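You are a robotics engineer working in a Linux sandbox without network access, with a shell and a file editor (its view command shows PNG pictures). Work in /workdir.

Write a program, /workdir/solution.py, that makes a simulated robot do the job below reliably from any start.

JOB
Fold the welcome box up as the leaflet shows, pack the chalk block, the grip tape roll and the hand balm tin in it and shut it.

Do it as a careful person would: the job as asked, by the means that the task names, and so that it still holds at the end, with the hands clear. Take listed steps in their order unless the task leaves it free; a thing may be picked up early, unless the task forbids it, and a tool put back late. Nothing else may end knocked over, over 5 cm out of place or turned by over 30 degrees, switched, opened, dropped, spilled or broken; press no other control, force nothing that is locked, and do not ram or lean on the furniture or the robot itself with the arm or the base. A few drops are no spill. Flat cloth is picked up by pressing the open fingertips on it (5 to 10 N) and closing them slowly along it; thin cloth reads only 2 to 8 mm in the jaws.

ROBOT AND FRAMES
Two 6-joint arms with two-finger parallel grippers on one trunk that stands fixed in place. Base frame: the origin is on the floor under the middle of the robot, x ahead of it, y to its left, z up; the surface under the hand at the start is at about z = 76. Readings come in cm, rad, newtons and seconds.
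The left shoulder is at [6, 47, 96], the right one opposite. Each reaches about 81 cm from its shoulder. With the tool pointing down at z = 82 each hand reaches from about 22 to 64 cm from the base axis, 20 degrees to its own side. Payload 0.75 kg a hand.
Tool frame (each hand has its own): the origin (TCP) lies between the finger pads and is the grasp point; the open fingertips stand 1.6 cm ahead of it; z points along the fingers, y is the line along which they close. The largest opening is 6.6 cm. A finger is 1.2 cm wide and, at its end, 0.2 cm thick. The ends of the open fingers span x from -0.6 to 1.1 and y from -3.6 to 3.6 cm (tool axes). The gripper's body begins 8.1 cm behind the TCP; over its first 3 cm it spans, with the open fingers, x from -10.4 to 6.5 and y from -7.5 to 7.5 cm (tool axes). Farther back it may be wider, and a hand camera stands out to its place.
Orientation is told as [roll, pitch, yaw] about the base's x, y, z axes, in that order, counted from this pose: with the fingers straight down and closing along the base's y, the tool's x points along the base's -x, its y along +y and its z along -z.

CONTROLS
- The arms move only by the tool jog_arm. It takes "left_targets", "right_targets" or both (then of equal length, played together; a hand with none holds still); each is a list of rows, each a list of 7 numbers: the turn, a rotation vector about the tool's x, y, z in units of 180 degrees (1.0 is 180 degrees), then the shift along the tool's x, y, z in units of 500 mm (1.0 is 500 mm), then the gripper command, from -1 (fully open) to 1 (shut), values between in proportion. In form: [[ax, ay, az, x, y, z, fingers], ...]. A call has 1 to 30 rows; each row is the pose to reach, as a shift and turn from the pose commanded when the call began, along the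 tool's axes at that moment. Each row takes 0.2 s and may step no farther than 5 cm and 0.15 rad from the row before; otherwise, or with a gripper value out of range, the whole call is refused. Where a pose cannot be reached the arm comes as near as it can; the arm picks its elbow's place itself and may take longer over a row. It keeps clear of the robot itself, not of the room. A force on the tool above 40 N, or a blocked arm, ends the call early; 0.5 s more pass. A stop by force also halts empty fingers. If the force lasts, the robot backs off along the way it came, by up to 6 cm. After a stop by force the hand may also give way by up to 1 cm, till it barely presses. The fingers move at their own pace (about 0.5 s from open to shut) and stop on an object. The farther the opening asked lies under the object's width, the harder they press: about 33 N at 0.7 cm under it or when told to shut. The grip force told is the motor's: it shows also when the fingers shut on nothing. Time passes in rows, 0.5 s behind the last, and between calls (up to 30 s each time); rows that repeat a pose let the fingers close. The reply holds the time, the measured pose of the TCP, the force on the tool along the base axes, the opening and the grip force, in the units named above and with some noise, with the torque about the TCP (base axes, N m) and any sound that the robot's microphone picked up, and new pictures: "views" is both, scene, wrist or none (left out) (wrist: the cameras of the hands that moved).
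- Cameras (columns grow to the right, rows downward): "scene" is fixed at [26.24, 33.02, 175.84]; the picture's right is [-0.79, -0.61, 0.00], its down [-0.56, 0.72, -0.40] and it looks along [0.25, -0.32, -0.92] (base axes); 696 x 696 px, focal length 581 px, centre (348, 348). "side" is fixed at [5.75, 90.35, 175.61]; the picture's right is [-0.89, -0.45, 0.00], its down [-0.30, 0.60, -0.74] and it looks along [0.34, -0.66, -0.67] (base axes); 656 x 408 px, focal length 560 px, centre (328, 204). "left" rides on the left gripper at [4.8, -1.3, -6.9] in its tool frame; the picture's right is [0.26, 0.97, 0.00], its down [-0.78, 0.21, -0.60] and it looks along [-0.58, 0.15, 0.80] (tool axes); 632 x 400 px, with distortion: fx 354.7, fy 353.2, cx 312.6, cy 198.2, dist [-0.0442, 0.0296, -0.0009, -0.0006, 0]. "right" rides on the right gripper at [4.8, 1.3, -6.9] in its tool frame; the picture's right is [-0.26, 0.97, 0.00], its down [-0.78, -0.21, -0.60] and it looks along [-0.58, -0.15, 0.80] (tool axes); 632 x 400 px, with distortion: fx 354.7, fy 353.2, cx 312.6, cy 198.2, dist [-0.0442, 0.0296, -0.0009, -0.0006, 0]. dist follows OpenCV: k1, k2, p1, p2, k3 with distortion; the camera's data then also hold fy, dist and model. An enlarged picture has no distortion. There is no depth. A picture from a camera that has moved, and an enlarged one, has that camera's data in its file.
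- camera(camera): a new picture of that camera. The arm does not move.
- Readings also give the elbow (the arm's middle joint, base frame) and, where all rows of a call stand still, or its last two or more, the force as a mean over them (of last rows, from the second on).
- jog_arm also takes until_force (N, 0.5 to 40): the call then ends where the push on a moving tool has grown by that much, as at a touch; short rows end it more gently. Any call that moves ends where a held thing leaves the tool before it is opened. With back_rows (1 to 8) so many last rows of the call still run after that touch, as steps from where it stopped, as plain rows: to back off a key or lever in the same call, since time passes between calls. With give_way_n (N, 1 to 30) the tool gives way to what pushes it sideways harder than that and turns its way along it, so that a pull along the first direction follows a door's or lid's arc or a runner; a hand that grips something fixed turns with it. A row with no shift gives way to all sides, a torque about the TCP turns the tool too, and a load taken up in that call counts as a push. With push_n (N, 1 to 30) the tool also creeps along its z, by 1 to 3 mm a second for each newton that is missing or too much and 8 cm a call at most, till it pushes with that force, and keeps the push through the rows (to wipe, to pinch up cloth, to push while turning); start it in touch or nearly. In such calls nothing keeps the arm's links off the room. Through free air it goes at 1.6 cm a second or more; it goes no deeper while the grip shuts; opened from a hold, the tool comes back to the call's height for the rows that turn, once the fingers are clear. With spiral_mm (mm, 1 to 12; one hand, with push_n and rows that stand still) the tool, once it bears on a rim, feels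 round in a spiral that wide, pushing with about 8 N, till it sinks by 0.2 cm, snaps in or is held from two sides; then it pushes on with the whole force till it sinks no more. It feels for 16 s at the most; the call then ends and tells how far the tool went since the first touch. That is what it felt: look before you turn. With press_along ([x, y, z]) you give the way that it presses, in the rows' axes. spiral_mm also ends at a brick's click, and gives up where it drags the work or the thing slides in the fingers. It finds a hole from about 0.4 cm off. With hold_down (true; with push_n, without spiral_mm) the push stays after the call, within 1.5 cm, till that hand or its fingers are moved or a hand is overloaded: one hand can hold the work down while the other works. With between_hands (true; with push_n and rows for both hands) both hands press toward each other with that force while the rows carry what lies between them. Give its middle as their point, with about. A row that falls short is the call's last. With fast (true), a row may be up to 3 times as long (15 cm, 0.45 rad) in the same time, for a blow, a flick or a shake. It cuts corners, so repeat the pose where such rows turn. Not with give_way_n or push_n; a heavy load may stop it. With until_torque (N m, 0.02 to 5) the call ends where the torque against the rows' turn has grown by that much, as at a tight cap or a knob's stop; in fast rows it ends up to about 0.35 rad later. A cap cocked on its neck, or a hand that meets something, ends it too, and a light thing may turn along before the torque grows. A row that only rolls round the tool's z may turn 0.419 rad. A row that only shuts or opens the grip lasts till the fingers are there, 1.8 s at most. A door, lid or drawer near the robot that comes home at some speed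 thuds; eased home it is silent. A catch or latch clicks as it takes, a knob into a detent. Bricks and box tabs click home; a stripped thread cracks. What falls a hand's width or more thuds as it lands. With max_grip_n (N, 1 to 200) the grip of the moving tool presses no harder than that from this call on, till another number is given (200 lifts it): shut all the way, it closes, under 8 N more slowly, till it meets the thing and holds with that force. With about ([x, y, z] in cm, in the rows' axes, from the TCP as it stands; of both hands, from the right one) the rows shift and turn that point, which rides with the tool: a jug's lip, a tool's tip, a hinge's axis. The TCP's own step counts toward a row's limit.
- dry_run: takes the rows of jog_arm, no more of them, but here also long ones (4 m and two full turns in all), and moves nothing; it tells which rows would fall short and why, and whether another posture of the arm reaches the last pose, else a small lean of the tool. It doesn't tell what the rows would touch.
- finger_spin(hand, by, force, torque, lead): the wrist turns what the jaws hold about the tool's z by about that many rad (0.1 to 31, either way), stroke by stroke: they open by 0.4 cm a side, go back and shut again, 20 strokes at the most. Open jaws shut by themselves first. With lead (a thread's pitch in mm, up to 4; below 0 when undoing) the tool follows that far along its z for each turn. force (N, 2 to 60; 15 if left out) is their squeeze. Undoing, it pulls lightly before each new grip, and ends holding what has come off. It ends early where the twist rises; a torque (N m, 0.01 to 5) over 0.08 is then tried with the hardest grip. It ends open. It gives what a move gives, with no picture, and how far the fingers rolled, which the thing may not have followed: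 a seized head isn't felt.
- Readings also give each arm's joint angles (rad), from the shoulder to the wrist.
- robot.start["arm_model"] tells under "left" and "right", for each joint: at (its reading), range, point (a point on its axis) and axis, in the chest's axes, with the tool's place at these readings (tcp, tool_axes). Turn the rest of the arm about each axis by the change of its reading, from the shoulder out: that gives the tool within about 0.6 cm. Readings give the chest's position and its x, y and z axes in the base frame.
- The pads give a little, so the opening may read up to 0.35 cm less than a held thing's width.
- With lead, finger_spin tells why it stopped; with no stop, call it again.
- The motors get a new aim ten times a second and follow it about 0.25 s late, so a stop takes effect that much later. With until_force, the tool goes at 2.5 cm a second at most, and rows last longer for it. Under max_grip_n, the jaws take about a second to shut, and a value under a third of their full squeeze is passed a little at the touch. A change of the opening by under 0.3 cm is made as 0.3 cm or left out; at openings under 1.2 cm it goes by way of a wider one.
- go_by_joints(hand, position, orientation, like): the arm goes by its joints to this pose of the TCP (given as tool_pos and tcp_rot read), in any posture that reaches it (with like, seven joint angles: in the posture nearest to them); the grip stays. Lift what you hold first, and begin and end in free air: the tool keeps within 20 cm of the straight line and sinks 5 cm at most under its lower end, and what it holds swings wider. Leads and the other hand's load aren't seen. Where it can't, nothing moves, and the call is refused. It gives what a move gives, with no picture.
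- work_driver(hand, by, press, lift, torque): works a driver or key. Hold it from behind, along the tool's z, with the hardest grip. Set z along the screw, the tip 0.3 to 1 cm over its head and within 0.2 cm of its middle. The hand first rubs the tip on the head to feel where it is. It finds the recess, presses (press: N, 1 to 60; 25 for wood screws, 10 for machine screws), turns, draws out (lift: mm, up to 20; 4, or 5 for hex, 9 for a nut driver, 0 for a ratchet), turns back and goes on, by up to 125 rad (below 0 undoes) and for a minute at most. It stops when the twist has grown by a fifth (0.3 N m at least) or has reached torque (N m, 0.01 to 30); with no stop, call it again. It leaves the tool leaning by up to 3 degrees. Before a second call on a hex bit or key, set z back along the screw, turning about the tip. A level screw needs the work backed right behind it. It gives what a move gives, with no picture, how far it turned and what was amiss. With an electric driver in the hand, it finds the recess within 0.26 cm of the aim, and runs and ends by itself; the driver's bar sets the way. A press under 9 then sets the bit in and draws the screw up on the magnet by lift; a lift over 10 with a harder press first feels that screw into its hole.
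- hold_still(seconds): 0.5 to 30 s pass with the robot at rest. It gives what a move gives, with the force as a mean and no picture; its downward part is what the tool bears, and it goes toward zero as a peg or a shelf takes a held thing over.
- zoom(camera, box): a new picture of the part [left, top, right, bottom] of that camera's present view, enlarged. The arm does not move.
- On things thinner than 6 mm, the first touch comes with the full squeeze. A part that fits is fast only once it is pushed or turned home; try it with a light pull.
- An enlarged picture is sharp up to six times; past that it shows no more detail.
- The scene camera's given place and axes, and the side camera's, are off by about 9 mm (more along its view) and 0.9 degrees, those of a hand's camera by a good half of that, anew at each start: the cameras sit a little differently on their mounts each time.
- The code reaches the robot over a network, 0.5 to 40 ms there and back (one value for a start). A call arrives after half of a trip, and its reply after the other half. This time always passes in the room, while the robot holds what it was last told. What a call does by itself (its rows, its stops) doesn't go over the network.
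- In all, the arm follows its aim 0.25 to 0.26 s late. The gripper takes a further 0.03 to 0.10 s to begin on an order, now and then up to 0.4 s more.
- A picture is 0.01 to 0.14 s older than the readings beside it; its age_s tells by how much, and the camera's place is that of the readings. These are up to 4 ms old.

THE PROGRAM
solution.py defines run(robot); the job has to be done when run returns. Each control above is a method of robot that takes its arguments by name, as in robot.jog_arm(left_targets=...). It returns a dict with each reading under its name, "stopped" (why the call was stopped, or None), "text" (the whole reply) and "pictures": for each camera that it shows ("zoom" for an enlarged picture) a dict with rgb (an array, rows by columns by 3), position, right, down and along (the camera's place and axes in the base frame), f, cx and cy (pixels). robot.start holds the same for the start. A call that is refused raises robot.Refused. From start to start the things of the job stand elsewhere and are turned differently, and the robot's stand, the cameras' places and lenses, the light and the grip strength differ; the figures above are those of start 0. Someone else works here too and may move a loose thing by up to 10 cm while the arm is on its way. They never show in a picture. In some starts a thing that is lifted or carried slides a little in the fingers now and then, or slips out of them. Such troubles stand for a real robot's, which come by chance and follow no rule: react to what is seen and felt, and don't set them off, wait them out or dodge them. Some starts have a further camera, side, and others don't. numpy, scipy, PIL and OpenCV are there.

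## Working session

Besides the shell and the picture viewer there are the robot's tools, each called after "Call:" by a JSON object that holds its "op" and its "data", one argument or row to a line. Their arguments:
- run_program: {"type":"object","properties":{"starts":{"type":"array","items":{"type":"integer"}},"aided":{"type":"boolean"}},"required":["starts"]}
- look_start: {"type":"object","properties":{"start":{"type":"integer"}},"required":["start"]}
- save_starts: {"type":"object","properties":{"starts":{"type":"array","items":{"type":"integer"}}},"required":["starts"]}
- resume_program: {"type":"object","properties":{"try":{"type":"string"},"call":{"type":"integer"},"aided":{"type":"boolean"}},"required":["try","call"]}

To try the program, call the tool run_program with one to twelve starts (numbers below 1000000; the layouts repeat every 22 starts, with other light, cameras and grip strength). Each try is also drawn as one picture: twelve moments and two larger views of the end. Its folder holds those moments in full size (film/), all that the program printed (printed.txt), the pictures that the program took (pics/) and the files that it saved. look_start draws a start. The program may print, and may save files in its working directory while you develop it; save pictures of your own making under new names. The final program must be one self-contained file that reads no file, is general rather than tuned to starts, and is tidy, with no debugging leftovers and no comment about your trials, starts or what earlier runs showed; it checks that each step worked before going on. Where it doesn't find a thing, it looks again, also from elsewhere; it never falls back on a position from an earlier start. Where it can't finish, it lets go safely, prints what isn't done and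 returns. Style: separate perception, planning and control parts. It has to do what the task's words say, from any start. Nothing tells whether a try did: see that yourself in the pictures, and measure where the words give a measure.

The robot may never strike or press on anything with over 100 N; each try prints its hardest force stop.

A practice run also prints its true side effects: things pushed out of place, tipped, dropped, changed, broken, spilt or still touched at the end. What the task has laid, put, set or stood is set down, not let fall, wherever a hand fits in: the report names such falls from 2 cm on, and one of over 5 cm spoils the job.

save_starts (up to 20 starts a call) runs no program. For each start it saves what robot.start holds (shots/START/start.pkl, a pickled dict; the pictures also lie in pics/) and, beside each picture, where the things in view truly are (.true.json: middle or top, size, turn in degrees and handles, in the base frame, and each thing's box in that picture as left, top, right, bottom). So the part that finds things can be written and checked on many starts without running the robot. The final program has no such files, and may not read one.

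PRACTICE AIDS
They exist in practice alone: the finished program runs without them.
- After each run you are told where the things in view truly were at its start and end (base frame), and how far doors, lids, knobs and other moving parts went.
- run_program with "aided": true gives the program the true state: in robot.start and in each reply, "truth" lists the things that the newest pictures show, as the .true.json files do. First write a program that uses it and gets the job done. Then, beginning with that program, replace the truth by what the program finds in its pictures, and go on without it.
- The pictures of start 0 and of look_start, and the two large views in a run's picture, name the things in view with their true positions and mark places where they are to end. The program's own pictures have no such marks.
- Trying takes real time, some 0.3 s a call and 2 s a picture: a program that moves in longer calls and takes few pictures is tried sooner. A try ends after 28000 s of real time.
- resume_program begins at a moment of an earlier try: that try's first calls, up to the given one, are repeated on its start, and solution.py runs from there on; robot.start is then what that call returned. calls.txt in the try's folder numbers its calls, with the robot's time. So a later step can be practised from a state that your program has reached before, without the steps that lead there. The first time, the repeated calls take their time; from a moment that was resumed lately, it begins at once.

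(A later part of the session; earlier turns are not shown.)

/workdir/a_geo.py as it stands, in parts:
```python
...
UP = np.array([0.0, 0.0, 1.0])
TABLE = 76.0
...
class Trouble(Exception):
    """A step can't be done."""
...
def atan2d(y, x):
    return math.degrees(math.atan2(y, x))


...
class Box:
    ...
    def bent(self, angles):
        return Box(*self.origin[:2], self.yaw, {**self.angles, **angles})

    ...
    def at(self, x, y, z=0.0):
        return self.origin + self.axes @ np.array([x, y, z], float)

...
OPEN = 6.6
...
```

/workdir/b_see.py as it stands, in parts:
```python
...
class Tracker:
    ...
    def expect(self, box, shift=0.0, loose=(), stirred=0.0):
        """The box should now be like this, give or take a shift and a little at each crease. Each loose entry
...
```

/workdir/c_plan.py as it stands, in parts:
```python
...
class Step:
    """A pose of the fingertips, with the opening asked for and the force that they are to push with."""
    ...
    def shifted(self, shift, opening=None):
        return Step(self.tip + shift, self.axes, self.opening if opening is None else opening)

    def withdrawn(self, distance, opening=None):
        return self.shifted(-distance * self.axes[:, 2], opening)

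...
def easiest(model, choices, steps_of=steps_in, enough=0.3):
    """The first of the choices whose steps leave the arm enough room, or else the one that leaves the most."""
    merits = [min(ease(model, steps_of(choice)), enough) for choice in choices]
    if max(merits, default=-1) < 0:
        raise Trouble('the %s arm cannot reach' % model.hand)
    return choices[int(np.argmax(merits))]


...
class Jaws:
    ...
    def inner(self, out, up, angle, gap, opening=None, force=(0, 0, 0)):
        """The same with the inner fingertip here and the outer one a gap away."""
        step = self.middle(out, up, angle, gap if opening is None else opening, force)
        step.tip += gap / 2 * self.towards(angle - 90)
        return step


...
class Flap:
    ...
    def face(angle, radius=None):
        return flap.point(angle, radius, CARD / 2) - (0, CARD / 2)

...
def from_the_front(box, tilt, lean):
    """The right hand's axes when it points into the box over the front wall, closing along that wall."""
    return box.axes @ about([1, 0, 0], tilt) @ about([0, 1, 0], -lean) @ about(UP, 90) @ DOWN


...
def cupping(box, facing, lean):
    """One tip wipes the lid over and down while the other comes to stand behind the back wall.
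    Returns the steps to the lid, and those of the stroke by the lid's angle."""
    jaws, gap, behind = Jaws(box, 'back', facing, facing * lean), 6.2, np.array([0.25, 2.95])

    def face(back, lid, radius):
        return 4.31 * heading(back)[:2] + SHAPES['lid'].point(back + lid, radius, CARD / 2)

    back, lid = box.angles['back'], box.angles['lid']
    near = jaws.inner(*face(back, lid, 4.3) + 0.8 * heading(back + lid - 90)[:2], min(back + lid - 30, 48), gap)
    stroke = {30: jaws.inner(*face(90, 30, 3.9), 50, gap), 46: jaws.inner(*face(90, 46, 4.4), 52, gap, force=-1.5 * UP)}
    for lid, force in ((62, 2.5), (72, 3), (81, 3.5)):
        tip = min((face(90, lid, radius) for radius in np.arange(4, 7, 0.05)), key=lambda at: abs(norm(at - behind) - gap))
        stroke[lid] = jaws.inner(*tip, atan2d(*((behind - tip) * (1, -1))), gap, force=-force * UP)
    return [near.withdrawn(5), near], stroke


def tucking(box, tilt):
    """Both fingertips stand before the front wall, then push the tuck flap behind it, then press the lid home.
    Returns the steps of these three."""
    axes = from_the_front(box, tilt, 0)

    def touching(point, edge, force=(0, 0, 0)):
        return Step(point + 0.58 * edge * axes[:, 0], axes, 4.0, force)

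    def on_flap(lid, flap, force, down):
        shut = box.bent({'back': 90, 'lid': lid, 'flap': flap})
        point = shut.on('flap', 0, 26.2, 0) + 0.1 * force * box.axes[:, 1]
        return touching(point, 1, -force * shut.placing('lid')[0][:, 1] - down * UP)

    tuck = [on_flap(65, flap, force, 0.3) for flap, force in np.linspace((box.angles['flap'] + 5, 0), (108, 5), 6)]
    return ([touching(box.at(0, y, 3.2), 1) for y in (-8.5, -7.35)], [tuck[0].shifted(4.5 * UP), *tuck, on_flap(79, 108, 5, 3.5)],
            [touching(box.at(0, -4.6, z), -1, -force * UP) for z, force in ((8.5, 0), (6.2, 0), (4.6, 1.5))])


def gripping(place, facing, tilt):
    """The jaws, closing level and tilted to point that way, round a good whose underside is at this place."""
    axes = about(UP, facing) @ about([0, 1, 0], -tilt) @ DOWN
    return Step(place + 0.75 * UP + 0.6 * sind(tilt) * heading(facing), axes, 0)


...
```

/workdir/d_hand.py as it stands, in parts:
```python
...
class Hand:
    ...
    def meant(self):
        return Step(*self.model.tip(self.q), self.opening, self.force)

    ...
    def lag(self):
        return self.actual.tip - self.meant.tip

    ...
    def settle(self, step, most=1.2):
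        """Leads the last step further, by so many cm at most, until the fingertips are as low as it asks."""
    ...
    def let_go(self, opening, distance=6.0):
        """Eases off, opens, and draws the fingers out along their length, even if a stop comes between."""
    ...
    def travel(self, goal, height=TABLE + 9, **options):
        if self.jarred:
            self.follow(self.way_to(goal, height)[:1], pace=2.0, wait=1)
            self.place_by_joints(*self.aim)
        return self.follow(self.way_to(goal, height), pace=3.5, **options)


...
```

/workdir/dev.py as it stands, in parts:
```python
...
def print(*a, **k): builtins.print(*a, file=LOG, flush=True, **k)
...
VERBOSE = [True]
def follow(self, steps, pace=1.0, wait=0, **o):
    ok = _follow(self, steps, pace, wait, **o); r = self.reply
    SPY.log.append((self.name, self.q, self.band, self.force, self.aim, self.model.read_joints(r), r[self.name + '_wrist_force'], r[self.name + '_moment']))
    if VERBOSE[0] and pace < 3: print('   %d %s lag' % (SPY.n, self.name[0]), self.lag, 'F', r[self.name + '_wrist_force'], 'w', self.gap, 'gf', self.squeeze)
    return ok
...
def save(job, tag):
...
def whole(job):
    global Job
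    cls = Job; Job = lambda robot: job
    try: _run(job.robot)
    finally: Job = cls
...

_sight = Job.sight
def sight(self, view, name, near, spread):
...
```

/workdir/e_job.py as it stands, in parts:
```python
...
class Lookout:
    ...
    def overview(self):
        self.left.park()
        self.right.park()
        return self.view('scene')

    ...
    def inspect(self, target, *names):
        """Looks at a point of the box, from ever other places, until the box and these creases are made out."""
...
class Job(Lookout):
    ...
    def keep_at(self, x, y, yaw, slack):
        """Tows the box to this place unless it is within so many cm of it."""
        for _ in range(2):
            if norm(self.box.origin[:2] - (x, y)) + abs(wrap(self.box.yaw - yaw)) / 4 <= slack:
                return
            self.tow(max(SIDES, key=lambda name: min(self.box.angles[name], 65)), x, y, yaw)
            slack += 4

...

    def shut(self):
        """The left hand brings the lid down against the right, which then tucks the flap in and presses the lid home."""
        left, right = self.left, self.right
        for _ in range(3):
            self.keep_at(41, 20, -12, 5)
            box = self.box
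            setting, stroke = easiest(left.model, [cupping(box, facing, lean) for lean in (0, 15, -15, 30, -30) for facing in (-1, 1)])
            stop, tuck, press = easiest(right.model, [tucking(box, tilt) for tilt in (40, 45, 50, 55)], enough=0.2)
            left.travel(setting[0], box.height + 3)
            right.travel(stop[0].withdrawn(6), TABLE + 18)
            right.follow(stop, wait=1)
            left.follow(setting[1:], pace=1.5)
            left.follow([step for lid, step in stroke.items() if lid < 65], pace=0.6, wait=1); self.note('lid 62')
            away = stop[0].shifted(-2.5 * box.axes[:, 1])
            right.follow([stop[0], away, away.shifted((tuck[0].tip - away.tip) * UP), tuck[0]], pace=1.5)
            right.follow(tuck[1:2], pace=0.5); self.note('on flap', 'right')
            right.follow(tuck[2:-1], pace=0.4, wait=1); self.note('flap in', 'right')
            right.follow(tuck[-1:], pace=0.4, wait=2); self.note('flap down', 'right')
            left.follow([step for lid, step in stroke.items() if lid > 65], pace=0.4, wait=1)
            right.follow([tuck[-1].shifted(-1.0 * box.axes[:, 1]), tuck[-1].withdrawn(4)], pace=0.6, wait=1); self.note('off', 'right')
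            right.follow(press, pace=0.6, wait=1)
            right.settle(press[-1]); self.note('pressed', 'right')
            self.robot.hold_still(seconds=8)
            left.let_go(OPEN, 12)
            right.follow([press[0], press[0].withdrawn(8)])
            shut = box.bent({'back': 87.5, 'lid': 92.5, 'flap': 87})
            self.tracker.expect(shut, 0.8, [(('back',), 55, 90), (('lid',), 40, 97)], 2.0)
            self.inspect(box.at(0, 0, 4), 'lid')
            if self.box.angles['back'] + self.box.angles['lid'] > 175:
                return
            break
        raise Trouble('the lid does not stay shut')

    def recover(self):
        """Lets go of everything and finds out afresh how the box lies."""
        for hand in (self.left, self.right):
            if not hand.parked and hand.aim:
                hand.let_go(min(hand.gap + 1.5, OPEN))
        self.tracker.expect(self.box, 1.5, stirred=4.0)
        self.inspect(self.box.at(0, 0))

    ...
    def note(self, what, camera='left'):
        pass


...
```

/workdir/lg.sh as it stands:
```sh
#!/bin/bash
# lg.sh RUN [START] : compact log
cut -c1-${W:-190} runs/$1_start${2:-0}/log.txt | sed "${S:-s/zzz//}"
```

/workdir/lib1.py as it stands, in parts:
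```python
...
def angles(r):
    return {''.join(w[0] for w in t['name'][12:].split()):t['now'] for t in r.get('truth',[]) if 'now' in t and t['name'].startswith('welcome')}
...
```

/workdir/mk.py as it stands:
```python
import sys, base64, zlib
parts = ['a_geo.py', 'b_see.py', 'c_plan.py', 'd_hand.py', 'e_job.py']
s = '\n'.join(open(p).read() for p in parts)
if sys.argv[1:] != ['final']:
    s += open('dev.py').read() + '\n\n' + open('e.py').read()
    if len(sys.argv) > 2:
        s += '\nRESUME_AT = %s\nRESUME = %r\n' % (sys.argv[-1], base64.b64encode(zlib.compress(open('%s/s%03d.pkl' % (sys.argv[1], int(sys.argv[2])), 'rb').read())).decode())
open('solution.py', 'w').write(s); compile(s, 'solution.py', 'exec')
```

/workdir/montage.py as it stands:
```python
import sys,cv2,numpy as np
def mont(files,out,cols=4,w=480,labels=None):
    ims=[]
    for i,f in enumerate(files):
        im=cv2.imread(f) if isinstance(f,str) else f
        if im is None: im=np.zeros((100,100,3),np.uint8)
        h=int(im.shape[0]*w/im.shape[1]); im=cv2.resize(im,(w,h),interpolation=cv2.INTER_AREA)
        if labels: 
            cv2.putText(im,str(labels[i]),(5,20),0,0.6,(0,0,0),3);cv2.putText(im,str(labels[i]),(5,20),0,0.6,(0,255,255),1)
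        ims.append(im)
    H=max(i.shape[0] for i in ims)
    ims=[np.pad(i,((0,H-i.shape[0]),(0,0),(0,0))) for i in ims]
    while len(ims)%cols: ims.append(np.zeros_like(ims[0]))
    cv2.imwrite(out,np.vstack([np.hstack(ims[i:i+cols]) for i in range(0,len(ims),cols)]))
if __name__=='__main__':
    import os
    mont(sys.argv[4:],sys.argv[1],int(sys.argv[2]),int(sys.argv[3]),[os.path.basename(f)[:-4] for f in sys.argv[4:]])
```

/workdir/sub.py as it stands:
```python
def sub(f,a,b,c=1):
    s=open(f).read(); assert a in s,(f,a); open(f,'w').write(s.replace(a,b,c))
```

Call:
{"op": "resume_program", "data": {
  "try": "runs/060_start0",
  "call": 589,
  "aided": true
}}

```text
start 0: the program ran to its end; ended at 1698 s after 142 calls; force stops 0; side effects: none; picture: runs/067_start0/film.png
truly, at the start (base frame, cm): welcome box middle [43.4, 12.1, 76.1], turned -54.0 degrees; chalk block middle [54.4, -19.2, 78.3], turned 165.0 degrees; welcome box inside top [43.6, 12.2, 76.3], turned -54.0 degrees; grip tape roll middle [45.9, -16.3, 78.1], turned 161.0 degrees; hand balm tin middle [37.3, -13.4, 78.1], turned 161.0 degrees; welcome box left front ear middle [29.4, 15.1, 76.1], turned to -0.0 degrees (shut 90.0, open 0.0); welcome box inner wall middle [31.9, 3.6, 76.1], turned to 0.0 degrees (shut 90.0, open 0.0); welcome box wall top middle [33.9, 5.1, 76.1], turned to 0.0 degrees (shut 90.0, open 0.0); goods board middle [45.9, -16.3, 76.4], turned 161.0 degrees; welcome box front wall middle [35.9, 6.6, 76.1], turned to -0.0 degrees (shut 90.0, open 0.0); welcome box right front ear middle [42.1, -2.3, 76.1], turned to -0.0 degrees (shut 90.0, open 0.0); welcome box left side middle [37.0, 20.8, 76.1], turned to 0.0 degrees (shut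 90.0, open 0.0); table box left latch middle [58.7, -32.7, 87.9], turned to 148.0 degrees (shut 0.0, open 150.0); welcome box right side middle [49.8, 3.4, 76.1], turned to -0.0 degrees (shut 90.0, open 0.0); welcome box left back ear middle [44.5, 26.3, 76.1], turned to 0.0 degrees (shut 90.0, open 0.0); welcome box back wall middle [51.0, 17.6, 76.1], turned to -0.0 degrees (shut 90.0, open 0.0)
truly, at the end (base frame, cm): welcome box middle [43.1, 18.0, 76.1], turned -16.0 degrees; grip tape roll middle [47.1, 15.7, 77.5], turned -161.0 degrees; hand balm tin middle [37.7, 18.2, 77.5], turned -170.0 degrees; welcome box lid flap middle [44.5, 22.7, 93.0], turned to 54.3 degrees (shut 90.0, open 0.0); welcome box lid middle [45.3, 25.9, 86.0], turned to 52.7 degrees (shut 90.0, open 0.0); welcome box left lid wing middle [37.1, 26.5, 85.8], turned to 92.4 degrees (shut 90.0, open 0.0); welcome box left back ear middle [39.0, 26.4, 78.3], turned to 86.3 degrees (shut 90.0, open 0.0); welcome box back wall middle [45.4, 26.2, 77.9], turned to 51.9 degrees (shut 90.0, open 0.0); welcome box wall top middle [41.3, 11.4, 80.4], turned to 91.6 degrees (shut 90.0, open 0.0); welcome box left side middle [34.8, 20.4, 78.3], turned to 89.3 degrees (shut 90.0, open 0.0); welcome box right side middle [51.5, 15.7, 78.3], turned to 89.3 degrees (shut 90.0, open 0.0); welcome box inner wall middle [41.4, 11.8, 78.3], turned to 87.5 degrees (shut 90.0, open 0.0); welcome box front wall middle [41.2, 11.1, 78.3], turned to 89.3 degrees (shut 90.0, open 0.0); welcome box left front ear middle [35.5, 13.0, 78.3], turned to 89.5 degrees (shut 90.0, open 0.0); teal t-shirt middle [34.8, -63.5, 79.0], its own corners (two of the hem, then the upper outer ends) [[27.1, -61.5, 76.2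], [33.7, -66.4, 76.5], [33.6, -72.1, 76.1], [29.3, -54.6, 76.1]], the middle of its top edge [44.7, -66.0, 76.9], 18% lying open; table box right latch middle [59.3, -67.3, 87.9], turned to 148.0 degrees (shut 0.0, open 150.0)
truly, parts that move: welcome box left front ear turns from 90 (shut) to 0 (open) degrees: -0 at the start, -0 to 89.5 on the way, 89.5 at the end; welcome box inner wall turns from 90 (shut) to 0 (open) degrees: 0 at the start, 0 to 93.9 on the way, 87.5 at the end; welcome box wall top turns from 90 (shut) to 0 (open) degrees: 0 at the start, 0 to 91.6 on the way, 91.6 at the end; welcome box front wall turns from 90 (shut) to 0 (open) degrees: -0 at the start, -0 to 90.6 on the way, 89.3 at the end; welcome box right front ear turns from 90 (shut) to 0 (open) degrees: -0 at the start, -0 to -0 on the way, -0 at the end; welcome box left side turns from 90 (shut) to 0 (open) degrees: 0 at the start, 0 to 89.3 on the way, 89.3 at the end; table box left latch turns from 0 (shut) to 150 (open) degrees: 148 at the start, 148 to 148 on the way, 148 at the end; welcome box right side turns from 90 (shut) to 0 (open) degrees: -0 at the start, -0 to 89.3 on the way, 89.3 at the end
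```

```bash
cd /workdir && W=200 S='s/[rl][fb]e=[0-9?]* *//g;s/\(front\|[lr][sw]\|top\|inner\)=[0-9?]* *//g' ./lg.sh 067 | grep -v ' lag \|taken\|laid' | tail -n +5
```

```text
599 sight right chalk [ 54.97 -19.34  76.9 ] -16 box [ 22.34 -28.86] | true [54.4, -19.2, 78.3] 165.0 
616 sight left chalk [32.78 -0.02 76.  ] 31 box [ -4.66 -17.16] | true [32.1, 0.1, 77.4] -148.0 
623 sight scene chalk [30.09  4.38 76.  ] 30 box [ -8.55 -13.78] | true [29.4, 4.4, 77.4] -148.0 
626 sight left chalk [30.16  4.36 76.  ] 32 box [ -8.48 -13.78] | true [29.4, 4.4, 77.4] -148.0 
637 t1493 see left ok [161 172] [ 42.4  15.  -17.6] back=45 lid=22 flap=53 | true [41.7, 15.0] -17.0  flap=52 lid=21 
638 sight left chalk [43.01 17.96 76.3 ] 73 box [-0.33  3.05] | true [42.3, 18.1, 77.7] -108.0 
643 sight right grip  [ 46.52 -16.53  76.9 ] 0 box [ 13.45 -28.76] | true [45.9, -16.3, 78.1] 161.0 
657 sight left grip  [32.76 -0.04 76.  ] 0 box [ -4.65 -17.21] | true [32.1, 0.1, 77.2] 154.0 
668 t1557 see left ok [144 155] [ 42.4  15.  -17.7] back=45 lid=22 flap=53 | true [41.7, 15.1] -18.0  flap=52 lid=21 
669 sight left grip  [46.13 12.76 76.3 ] 0 box [ 4.26 -0.99] | true [45.4, 12.9, 77.5] -162.0 
674 sight right hand  [ 38.06 -13.54  76.9 ] 0 box [  4.56 -28.5 ] | true [37.3, -13.4, 78.1] 161.0 
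688 sight left hand  [32.72 -0.25 76.  ] 0 box [ -4.57 -17.46] | true [32.1, -0.1, 77.2] 145.0 
699 t1622 see left ok [143 156] [ 42.4  15.  -17.7] back=45 lid=22 flap=53 | true [41.7, 15.1] -18.0  flap=52 lid=21 
700 sight left hand  [37.11 15.55 76.3 ] 0 box [-5.22 -1.06] | true [36.3, 15.6, 77.5] -172.0 
== SAVED 700 packed
707 note lid 62 [41.6, 14.9, 76.1] -18.0 0 back=91 lid=62 flap=52 
710 note on flap [41.4, 14.7, 76.1] -17.0 0 flap=65 back=90 lid=65 
712 note flap in [41.7, 15.4, 76.2] -17.0 0 flap=98 back=85 lid=75 
714 note flap down [41.7, 15.4, 76.1] -17.0 0 flap=98 back=85 lid=75 
717 note off [42.0, 14.8, 76.1] -18.0 0 flap=54 lid=68 back=91 
721 note pressed [43.1, 16.7, 76.1] -18.0 0 flap=45 lid=88 back=86 
729 t1693 see left ok [120 130] [ 43.9  17.9 -15.8] back=55? lid=50? flap=87 | true [43.1, 18.0] -16.0  flap=54 lid=5
731 t1698 see left ok [115 129] [ 43.9  17.9 -15.8] back=54 lid=51 flap=87 | true [43.1, 18.0] -16.0  flap=54 lid=53 
Traceback (most recent call last):
  File "solution.py", line 1887, in run
    try: trial(job)
         ~~~~~^^^^^
  File "solution.py", line 1940, in trial
    job.shut(); overview(job)
    ~~~~~~~~^^
  File "solution.py", line 1743, in shut
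    raise Trouble('the lid does not stay shut')
<run_path>.Trouble: the lid does not stay shut
```

```bash
cd /workdir && W=150 S='s/[rl][fb]e=[0-9?]* *//g;s/\(front\|[lr]s\|inner\)=[0-9?]* *//g' ./lg.sh 067 | sed -n '/SAVED/,/^729/p'; echo; W=150 S='s/[rl][fb]e=[0-9?]* *//g;s/\(front\|[lr]s\|inner\)=[0-9?]* *//g' ./lg.sh 063 | tail -32; cat e_shut.py; cd runs/067_start0; python3 ../../montage.py ../../v/m.png 3 520 k707.jpg k710.jpg k712.jpg k714.jpg k717.jpg k721.jpg
```

```text
== SAVED 700 packed
   704 r lag [-0.05 -0.18  0.03] F [-10.8, -15.1, 3.2] w 4.03 gf 0.0
   705 l lag [-0.02  0.07 -0.03] F [1.7, 1.3, 4.1] w 6.19 gf 0.1
   706 l lag [ 0.1   0.6  -0.39] F [3.9, 3.8, 6.3] w 6.19 gf 0.0
707 note lid 62 [41.6, 14.9, 76.1] -18.0 0 top=85 back=91 lid=62 flap=52 rw=98 lw=94 
   708 r lag [-0.05 -0.18 -0.01] F [-11.5, -16.6, -1.0] w 4.03 gf 0.0
   709 r lag [-0.19  0.14  0.1 ] F [3.0, 3.4, 6.2] w 4.03 gf 0.0
710 note on flap [41.4, 14.7, 76.1] -17.0 0 flap=65 back=90 lid=65 top=85 rw=98 lw=94 
   711 r lag [-0.28 -0.02 -0.59] F [-12.8, -24.2, 2.0] w 4.03 gf 0.1
712 note flap in [41.7, 15.4, 76.2] -17.0 0 flap=98 back=85 top=85 lid=75 rw=98 lw=94 
   713 r lag [-0.31  0.31 -0.14] F [-2.9, -3.3, 8.9] w 4.03 gf 0.1
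714 note flap down [41.7, 15.4, 76.1] -17.0 0 flap=98 top=87 back=85 lid=75 rw=98 lw=94 
   715 l lag [0.43 0.58 1.02] F [-6.8, 12.0, 10.7] w 6.16 gf 0.0
   716 r lag [ 0.12 -0.19  0.11] F [7.0, 10.8, -5.4] w 4.03 gf 0.1
717 note off [42.0, 14.8, 76.1] -18.0 0 flap=54 lid=68 back=91 top=91 rw=98 lw=94 
   718 r lag [ 0.36 -0.49  0.78] F [-8.9, -21.0, 17.0] w 4.03 gf 0.1
   719 r lag [ 0.49 -0.33  1.52] F [-7.8, -19.6, 21.8] w 4.03 gf 0.0
   720 r lag [ 0.5  -0.26  1.94] F [-12.7, -26.5, 24.6] w 4.03 gf 0.3
721 note pressed [43.1, 16.7, 76.1] -18.0 0 flap=45 top=91 lid=88 back=86 rw=97 lw=92 
   723 l lag [ 0.76  1.32 -0.3 ] F [16.8, 1.4, -9.1] w 6.59 gf 0.2
   724 l lag [0.15 0.09 0.03] F [0.7, -0.9, -7.9] w 6.59 gf 0.0
   725 r lag [0.02 0.08 0.27] F [9.8, 15.4, -3.8] w 4.03 gf 0.1
729 t1693 see left ok [120 130] [ 43.9  17.9 -15.8] top=88 back=55? lid=50? flap=87 lw=94 rw

resume off [0.09 0.07 0.  ] 1 {}
(-1, 0) 0.4810135186305209
40 0.268252886144111
   594 r lag [-0.14 -0.15 -0.23] F [-8.8, -12.8, 3.6] w 4.0 gf 0.0
   595 r lag [-0.04 -0.13 -0.24] F [-10.5, -12.8, 3.3] w 4.0 gf 0.1
   596 l lag [-0.01  0.1  -0.04] F [2.3, 1.6, 4.6] w 6.19 gf 0.0
   597 l lag [ 0.04  0.59 -0.58] F [3.4, 3.4, 5.9] w 6.19 gf 0.1
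598 note lid 62 [41.6, 14.9, 76.1] -17.0 0 back=91 lid=64 flap=52 lw=94 rw=98 
   601 r lag [ 0.17 -0.14 -0.09] F [-1.4, -2.3, -7.3] w 4.0 gf 0.1
602 note unpinned [41.4, 14.5, 76.1] -18.0 0 back=91 lid=64 flap=52 lw=94 rw=98 
605 note right view [41.4, 14.5, 76.1] -18.0 0 back=91 lid=64 flap=52 rw=98 lw=94 top=86 
   606 r lag [ 0.04 -0.15 -0.29] F [-11.5, -16.6, 0.2] w 4.0 gf 0.1
   607 r lag [-0.1  -0.09 -0.42] F [2.8, 3.3, 5.9] w 4.0 gf 0.0
608 note on flap [41.5, 14.7, 76.1] -17.0 0 back=90 lid=68 flap=63 lw=94 rw=98
   611 r lag [-0.51  0.09 -1.  ] F [-12.6, -20.9, 3.0] w 4.0 gf 0.0
612 note flap in [41.6, 15.3, 76.2] -18.0 0 back=85 lid=77 flap=88 lw=94 rw=98
   615 r lag [-0.31  0.51 -0.15] F [1.0, 2.0, 10.1] w 4.0 gf 0.0
616 note flap down [41.6, 15.4, 76.1] -18.0 0 back=85 lid=77 flap=98 lw=94 rw=98
   619 l lag [ 0.16  0.51 -0.35] F [2.4, 3.1, -1.4] w 6.19 gf 0.0
620 note left follows [41.6, 15.4, 76.1] -18.0 0 back=87 lid=89 flap=89 lw=93 rw=97
   623 r lag [ 0.08 -0.04 -0.04] F [12.0, 15.8, -6.7] w 4.0 gf 0.1
624 note right off [41.5, 15.2, 76.1] -18.0 0 back=87 lid=89 flap=89 lw=93 rw=97
   627 l lag [ 0.03  0.19 -0.3 ] F [-6.1, 6.4, 10.0] w 6.23 gf 1.0
628 note left down [41.5, 15.2, 76.1] -18.0 0 back=89 lid=94 flap=84 lw=93 rw=97
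   631 r lag [-0.08 -0.16 -0.23] F [-12.8, -18.8, 2.2] w 4.0 gf 0.1
   632 r lag [-0.19 -0.25 -0.6 ] F [-3.9, -7.0, 19.1] w 4.0 gf 0.1
633 note pressed [41.5, 15.2, 76.1] -18.0 0 back=89 lid=94 flap=85 lw=93 rw=97
   637 l lag [ 0.14  0.04 -0.23] F [0.1, -1.3, -2.8] w 6.59 gf 0.0
   638 l lag [0.03 0.11 0.01] F [1.0, -1.2, -7.7] w 6.59 gf 0.1
   639 r lag [ 0.02 -0.04  0.04] F [10.1, 14.7, -3.9] w 4.0 gf 0.1
640 note off [41.5, 15.2, 76.1] -18.0 0 back=87 lid=95 flap=83 lw=93 rw=97
644 over  top=92 flap=83 back=87 lid=95 rw=97 lw=93 
def trial(job):
    left, right = job.left, job.right
    N = ('back', 'lid', 'flap', 'left wing', 'right wing', 'left back ear', 'right back ear')
    VERBOSE[0] = True
    box = job.box
    plans = {(f, l): cupping(box, f, l) for l in (0, 15, -15, 30, -30) for f in (1, -1)}
    c = easiest(left.model, {k: p[0] + list(p[1].values()) for k, p in plans.items()}); setting, stroke = plans[c]; print(c, ease(left.model, setting + list(stroke.values())))
    plans = {t: tucking(box, t) for t in (45, 50, 40)}
    c = easiest(right.model, {k: sum(p, []) for k, p in plans.items()}); pin, tuck, press = plans[c]; print(c, ease(right.model, pin + tuck + press))
    left.travel(setting[0], box.height + 3)
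    right.travel(pin[0].shifted(-6 * pin[0].axes[:, 2]), TABLE + 18)
    right.follow(pin[:1], pace=1.5); right.follow(pin[1:], wait=2)
    left.follow(setting[1:], pace=1.5)
    left.follow([stroke[a] for a in (30, 46, 62)], pace=0.6, wait=1); job.multi('lid 62', names=N)
    out = pin[0].shifted(-2.5 * box.axes[:, 1])
    right.follow([pin[0], out, Step([*out.tip[:2], tuck[0].tip[2]], out.axes)], pace=1.5); job.multi('unpinned', names=N)
    job.note('right view', 'right')
    right.follow(tuck[:1], pace=1.0); right.follow(tuck[1:2], pace=0.5, wait=1); job.multi('on flap', names=N)
    right.follow(tuck[2:-1], pace=0.4, wait=2); job.multi('flap in', names=N)
    right.follow(tuck[-1:], pace=0.4, wait=2); job.multi('flap down', names=N)
    left.follow([stroke[72], stroke[82]], pace=0.4, wait=1); job.multi('left follows', names=N)
    right.follow([tuck[-1].shifted(-0.6 * box.axes[:, 1]), tuck[-1].shifted(-3 * tuck[-1].axes[:, 2])], pace=0.6, wait=1); job.multi('right off', names=N)
    left.follow([stroke[90]], pace=0.4, wait=1); job.multi('left down', names=N)
    right.follow(press[:1], pace=1.0); right.follow(press[1:], pace=0.5, wait=3); job.multi('pressed', names=N)
    SPY.hold_still(seconds=8)
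    left.let_go(OPEN, 12)
    right.follow([press[1], press[0], press[0].shifted(-8 * press[0].axes[:, 2])], pace=1.0, wait=3); job.multi('off', names=N)
    SPY.hold_still(seconds=8); overview(job)
```

View /workdir/v/m.png

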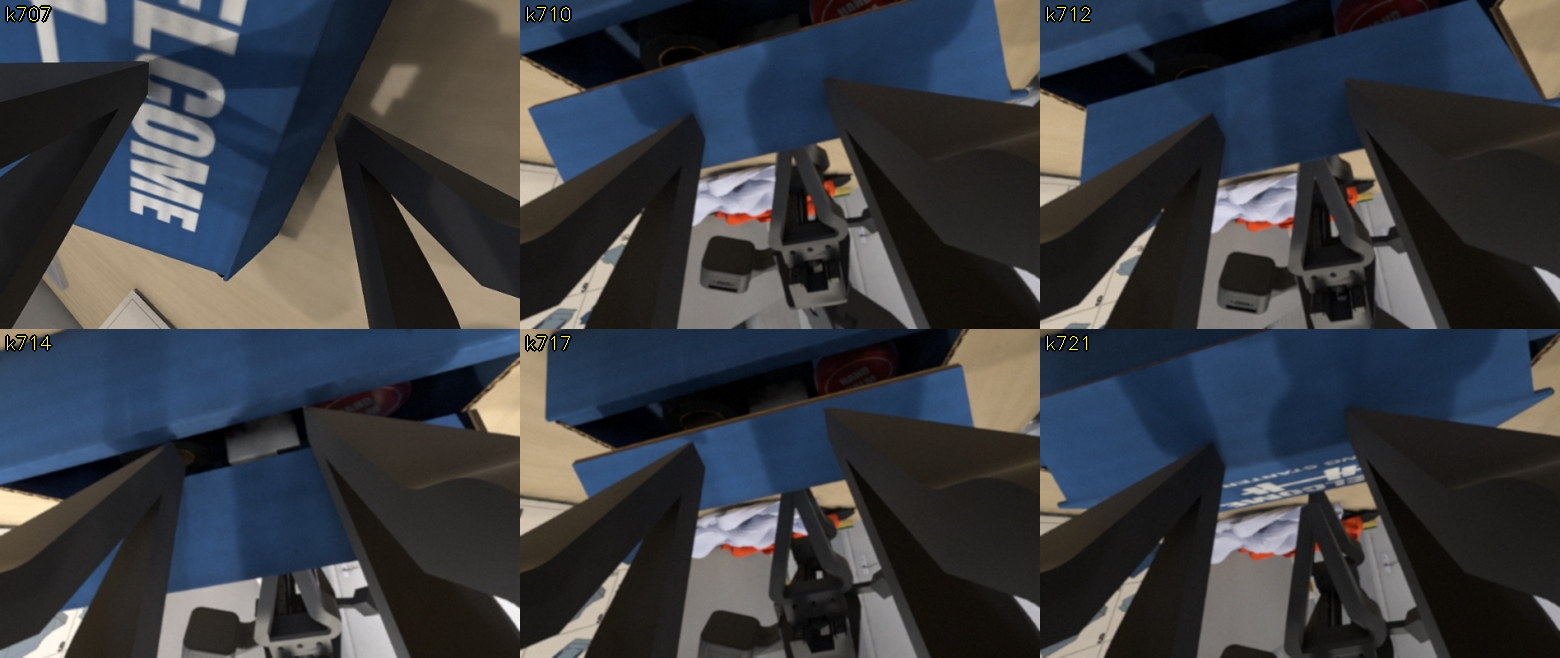

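```bash
cd /workdir && python3 - <<'E'
from sub import sub
s=open('c_plan.py').read()
a=s.index("def tucking("); b=s.index("def gripping(")
s=s[:a]+'''def tucking(box, tilt):
    """Both fingertips stand before the front wall; push the tuck flap in; go down with it behind that wall; and press
    the lid home. Returns the steps of these four."""
    axes = from_the_front(box, tilt, 0)

    def touching(y, z, edge=1, force=(0, 0, 0)):
        return Step(box.at(0, y, z) + 0.58 * edge * axes[:, 0], axes, 4.0, box.axes @ force)

    return ([touching(-8.5, 3.2), touching(-7.35, 3.2)],
            [touching(y, z, 1, (0, force, 0)) for y, z, force in ((-6.3, 14, 0), (-6.3, 9.5, 0), (-5.9, 8.8, 1.5), (-4.75, 7.9, 4.5))],
            [touching(y, z, 1, (0, 4.5, 0)) for y, z in ((-4.85, 7.2), (-4.95, 6.4), (-5.1, 5.7))],
            [touching(-4.6, z, -1, (0, 0, -force)) for z, force in ((8.5, 0), (6.2, 0), (4.6, 1.5))])


'''+s[b:]
s=s.replace("((62, 2.5), (72, 3), (81, 3.5))","((62, 2.5), (65, 2.9), (69, 3.2), (73, 3.5), (82, 3.5))")
open('c_plan.py','w').write(s)
s=open('e_job.py').read()
a=s.index("    def shut(self):"); b=s.index("    def recover(self):")
s=s[:a]+'''    def shut(self):
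        for _ in range(4):
            self.keep_at(41, 20, -12, 6)
            box = self.box
            self.lower_lid()
            self.tracker.expect(box.bent({'back': 87.5, 'lid': 92.5}), 0.8, [(('back',), 40, 90), (('lid',), 20, 97)], 2.0)
            self.inspect(box.at(0, 0, 4), 'lid')
            if self.box.angles['back'] + self.box.angles['lid'] > 175:
                return
        raise Trouble('the lid does not stay shut')

    def lower_lid(self):
        """The left hand brings the lid down against the right, which then tucks the flap in and presses the lid home."""
        left, right, box = self.left, self.right, self.box
        setting, stroke = easiest(left.model, [cupping(box, facing, lean) for lean in (0, 15, -15, 30, -30) for facing in (-1, 1)])
        stop, tuck, guide, press = easiest(right.model, [tucking(box, tilt) for tilt in (40, 45, 50, 55)], enough=0.2)
        left.travel(setting[0], box.height + 3)
        right.travel(stop[0].withdrawn(6), TABLE + 18)
        right.follow(stop, wait=1)
        left.follow(setting[1:], pace=1.5)
        left.follow(stroke[:3], pace=0.6, wait=1); self.note('lid 62')
        away = stop[0].shifted(-2.5 * box.axes[:, 1])
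        right.follow([stop[0], away, away.shifted((tuck[0].tip - away.tip) * UP), tuck[0]], pace=1.5)
        right.follow(tuck[1:], pace=0.4, wait=1); self.note('flap in', 'right')
        for guiding, lowering in zip(guide, stroke[3:]):
            right.follow([guiding], pace=0.4, wait=1)
            left.follow([lowering], pace=0.4, wait=1); self.note('lowered', 'right')
        right.follow([guide[-1].shifted(-1.2 * box.axes[:, 1]), guide[-1].withdrawn(4)], pace=0.6)
        left.follow(stroke[-1:], pace=0.4, wait=2); self.note('off', 'right')
        if left.lag[2] < 0.5:
            right.follow(press, pace=0.6, wait=1)
            right.settle(press[-1]); self.note('pressed', 'right')
            self.robot.hold_still(seconds=8)
        else:
            right.follow(stop[:1])
            left.follow(stroke[2::-1])
        left.let_go(OPEN, 12)
        right.follow([right.meant.shifted(3 * UP), press[0].withdrawn(8)])

'''+s[b:]
open('e_job.py','w').write(s)
sub('c_plan.py','''    Returns the steps to the lid, and those of the stroke by the lid's angle."""''','''    Returns the steps to the lid, and those of the stroke."""''')
sub('c_plan.py','''    stroke = {30: jaws.inner(*face(90, 30, 3.9), 50, gap), 46: jaws.inner(*face(90, 46, 4.4), 52, gap, force=-1.5 * UP)}''','''    stroke = [jaws.inner(*face(90, 30, 3.9), 50, gap), jaws.inner(*face(90, 46, 4.4), 52, gap, force=-1.5 * UP)]''')
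sub('c_plan.py','''        stroke[lid] = jaws.inner(*tip, atan2d(*((behind - tip) * (1, -1))), gap, force=-force * UP)''','''        stroke.append(jaws.inner(*tip, atan2d(*((behind - tip) * (1, -1))), gap, force=-force * UP))''')
E
cat > e.py <<'E'
def trial(job):
    VERBOSE[0] = True
    job.keep_at = lambda *a: None
    job.shut(); overview(job)
E
python3 mk.py runs/067_start0 700
```

```text
(no output)
```

Call:
{"op": "resume_program", "data": {
  "try": "runs/067_start0",
  "call": 700,
  "aided": true
}}

```text
start 0: the program ran to its end; ended at 1695 s after 35 calls; force stops 0; side effects: none; picture: runs/068_start0/film.png
truly, at the start (base frame, cm): welcome box middle [43.4, 12.1, 76.1], turned -54.0 degrees; chalk block middle [54.4, -19.2, 78.3], turned 165.0 degrees; welcome box inside top [43.6, 12.2, 76.3], turned -54.0 degrees; grip tape roll middle [45.9, -16.3, 78.1], turned 161.0 degrees; hand balm tin middle [37.3, -13.4, 78.1], turned 161.0 degrees; welcome box left front ear middle [29.4, 15.1, 76.1], turned to -0.0 degrees (shut 90.0, open 0.0); welcome box inner wall middle [31.9, 3.6, 76.1], turned to 0.0 degrees (shut 90.0, open 0.0); welcome box wall top middle [33.9, 5.1, 76.1], turned to 0.0 degrees (shut 90.0, open 0.0); goods board middle [45.9, -16.3, 76.4], turned 161.0 degrees; welcome box front wall middle [35.9, 6.6, 76.1], turned to -0.0 degrees (shut 90.0, open 0.0); welcome box right front ear middle [42.1, -2.3, 76.1], turned to -0.0 degrees (shut 90.0, open 0.0); welcome box left side middle [37.0, 20.8, 76.1], turned to 0.0 degrees (shut 90.0, open 0.0); table box left latch middle [58.7, -32.7, 87.9], turned to 148.0 degrees (shut 0.0, open 150.0); welcome box right side middle [49.8, 3.4, 76.1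], turned to -0.0 degrees (shut 90.0, open 0.0); welcome box left back ear middle [44.5, 26.3, 76.1], turned to 0.0 degrees (shut 90.0, open 0.0); welcome box back wall middle [51.0, 17.6, 76.1], turned to -0.0 degrees (shut 90.0, open 0.0)
truly, at the end (base frame, cm): welcome box middle [41.9, 15.2, 76.1], turned -18.0 degrees; welcome box inside top [41.9, 15.4, 76.3], turned -18.0 degrees; welcome box lid middle [42.1, 15.9, 80.1], turned to 95.3 degrees (shut 90.0, open 0.0); welcome box wall top middle [39.8, 8.7, 80.5], turned to 87.9 degrees (shut 90.0, open 0.0); welcome box left lid wing middle [34.3, 18.2, 78.5], turned to 93.4 degrees (shut 90.0, open 0.0); welcome box left side middle [33.6, 17.9, 78.3], turned to 89.6 degrees (shut 90.0, open 0.0); welcome box left front ear middle [34.1, 10.6, 78.3], turned to 89.5 degrees (shut 90.0, open 0.0); welcome box left back ear middle [38.1, 23.7, 78.3], turned to 89.5 degrees (shut 90.0, open 0.0); welcome box inner wall middle [39.9, 9.0, 78.4], turned to 92.6 degrees (shut 90.0, open 0.0); welcome box lid flap middle [40.0, 9.5, 78.1], turned to 82.5 degrees (shut 90.0, open 0.0); welcome box front wall middle [39.7, 8.4, 78.3], turned to 89.4 degrees (shut 90.0, open 0.0); welcome box back wall middle [44.1, 22.1, 78.3], turned to 87.3 degrees (shut 90.0, open 0.0); welcome box right lid wing middle [49.6, 13.2, 78.5], turned to 97.5 degrees (shut 90.0, open 0.0); welcome box right side middle [50.1, 12.6, 78.3], turned to 89.6 degrees (shut 90.0, open 0.0); teal t-shirt middle [34.8, -63.5, 79.0], its own corners (two of the hem, then the upper outer ends) [[27.1, -61.5, 76.2], [33.7, -66.4, 76.5], [33.6, -72.1, 76.1], [29.3, -54.6, 76.1]], the middle of its top edge [44.7, -66.0, 76.9], 18% lying open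; table box right latch middle [59.3, -67.3, 87.9], turned to 148.0 degrees (shut 0.0, open 150.0)
truly, parts that move: welcome box left front ear turns from 90 (shut) to 0 (open) degrees: -0 at the start, -0 to 89.5 on the way, 89.5 at the end; welcome box inner wall turns from 90 (shut) to 0 (open) degrees: 0 at the start, 0 to 93.9 on the way, 92.6 at the end; welcome box wall top turns from 90 (shut) to 0 (open) degrees: 0 at the start, 0 to 87.9 on the way, 87.9 at the end; welcome box front wall turns from 90 (shut) to 0 (open) degrees: -0 at the start, -0 to 89.4 on the way, 89.4 at the end; welcome box right front ear turns from 90 (shut) to 0 (open) degrees: -0 at the start, -0 to -0 on the way, -0 at the end; welcome box left side turns from 90 (shut) to 0 (open) degrees: 0 at the start, 0 to 89.6 on the way, 89.6 at the end; table box left latch turns from 0 (shut) to 150 (open) degrees: 148 at the start, 148 to 148 on the way, 148 at the end; welcome box right side turns from 90 (shut) to 0 (open) degrees: -0 at the start, -0 to 89.6 on the way, 89.6 at the end
```

```bash
cd /workdir && W=200 S='s/[rl][fb]e=[0-9?]* *//g;s/\(front\|[lr][sw]\|inner\)=[0-9?]* *//g' ./lg.sh 068 | head -50
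```

```text
resume off [0.1  0.03 0.  ] 1 {}
   706 r lag [-0.05 -0.13  0.04] F [-10.9, -13.9, 2.8] w 4.03 gf 0.1
   707 l lag [-0.02  0.09 -0.04] F [2.3, 1.6, 4.6] w 6.19 gf 0.0
   708 l lag [ 0.06  0.61 -0.45] F [-1.5, 3.8, 5.5] w 6.19 gf 0.1
709 note lid 62 [41.6, 14.9, 76.1] -18.0 0 top=85 back=91 lid=63 flap=52 
   710 r lag [-0.06 -0.21 -0.08] F [-11.0, -16.7, -0.8] w 4.03 gf 0.1
   711 r lag [-0.01  0.12  0.65] F [-15.4, -24.4, 4.8] w 4.03 gf 0.1
712 note flap in [41.8, 15.6, 76.2] -18.0 0 flap=89 back=85 lid=76 top=85 
   713 r lag [0.02 0.19 0.39] F [-0.9, -3.9, 5.0] w 4.03 gf 0.0
   714 l lag [ 0.15  0.64 -0.51] F [0.0, 4.5, -6.0] w 6.19 gf 0.4
715 note lowered [41.9, 15.7, 76.1] -18.0 0 flap=100 back=85 top=85 lid=77 
   716 r lag [0.01 0.31 0.54] F [3.1, 1.2, 5.8] w 4.03 gf 0.0
   717 l lag [ 0.34  0.66 -0.37] F [1.4, 4.9, -4.8] w 6.19 gf 0.2
718 note lowered [42.0, 15.7, 76.1] -18.0 0 flap=105 top=85 back=85 lid=78 
   719 r lag [0.01 0.35 0.63] F [2.4, 2.3, 5.2] w 4.03 gf 0.1
   720 l lag [ 0.36  0.6  -0.3 ] F [2.3, 3.6, -4.6] w 6.19 gf 0.1
721 note lowered [42.1, 15.6, 76.1] -18.0 0 flap=105 top=85 back=86 lid=81 
   722 r lag [0.04 0.   0.22] F [11.3, 15.1, -6.1] w 4.03 gf 0.0
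   723 l lag [ 0.16  0.29 -0.23] F [2.0, 1.8, -3.8] w 6.19 gf 0.1
724 note off [41.9, 15.3, 76.1] -18.0 0 back=88 lid=86 top=85 flap=92 
   725 r lag [-0.09 -0.09 -0.17] F [4.3, 4.9, 6.2] w 4.03 gf 0.0
726 note pressed [41.9, 15.2, 76.1] -18.0 0 top=86 flap=85 back=87 lid=94 
   728 l lag [0.21 0.07 0.18] F [0.0, -0.8, -7.0] w 6.59 gf 0.1
   729 l lag [0.04 0.03 0.03] F [0.7, -0.3, -7.1] w 6.59 gf 0.1
   730 r lag [-0.04  0.01  0.26] F [9.9, 15.5, -1.6] w 4.03 gf 0.0
734 t1694 see left ok [132 132] [ 42.7  15.1 -18. ] top=88 back=87 lid=92 flap=55 | true [41.9, 15.2] -18.0  lid=95 top=88 l
735 over  lid=95 top=88 flap=82 back=87 
```

```bash
cd /workdir && python3 - <<'E'
from sub import sub
sub('c_plan.py','((-4.85, 7.2), (-4.95, 6.4), (-5.1, 5.7))','((-4.85, 7.0), (-5.0, 6.1), (-5.15, 5.4))')
sub('c_plan.py','((62, 2.5), (65, 2.9), (69, 3.2), (73, 3.5), (82, 3.5))','((62, 2.5), (66, 2.9), (71, 3.2), (77, 3.5), (85, 3.5))')
sub('dev.py','''_sight = Job.sight''','''_attempt = Job.attempt
def attempt(self, stage):
    print('== STAGE', stage.__name__, SPY.n, 't%.0f' % SPY.t); save(self, None) if self.left.aim else 0
    return _attempt(self, stage)
Job.attempt = attempt
_sight = Job.sight''')
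E
cat > e.py <<'E'
def trial(job):
    VERBOSE[0] = True
    whole(job); overview(job)
E
cat > sm.sh <<'E'
#!/bin/bash
# sm.sh RUN... : summary of the logs
for d in $(for r in "$@"; do ls -d runs/${r}*; done); do echo "--- $d: $(grep STAGE $d/log.txt | awk '{printf "%s@%s ", substr($3,1,9), $4}') fails $(grep -c FAIL $d/log.txt)"
grep -h 'TROUBLE\|Stopped\|Error\|limit at\|blocked' $d/log.txt | cut -c1-${W:-130} | head -${N:-6}; tail -1 $d/log.txt | cut -c1-150; done
E
chmod +x sm.sh; python3 mk.py
```

```text
(no output)
```

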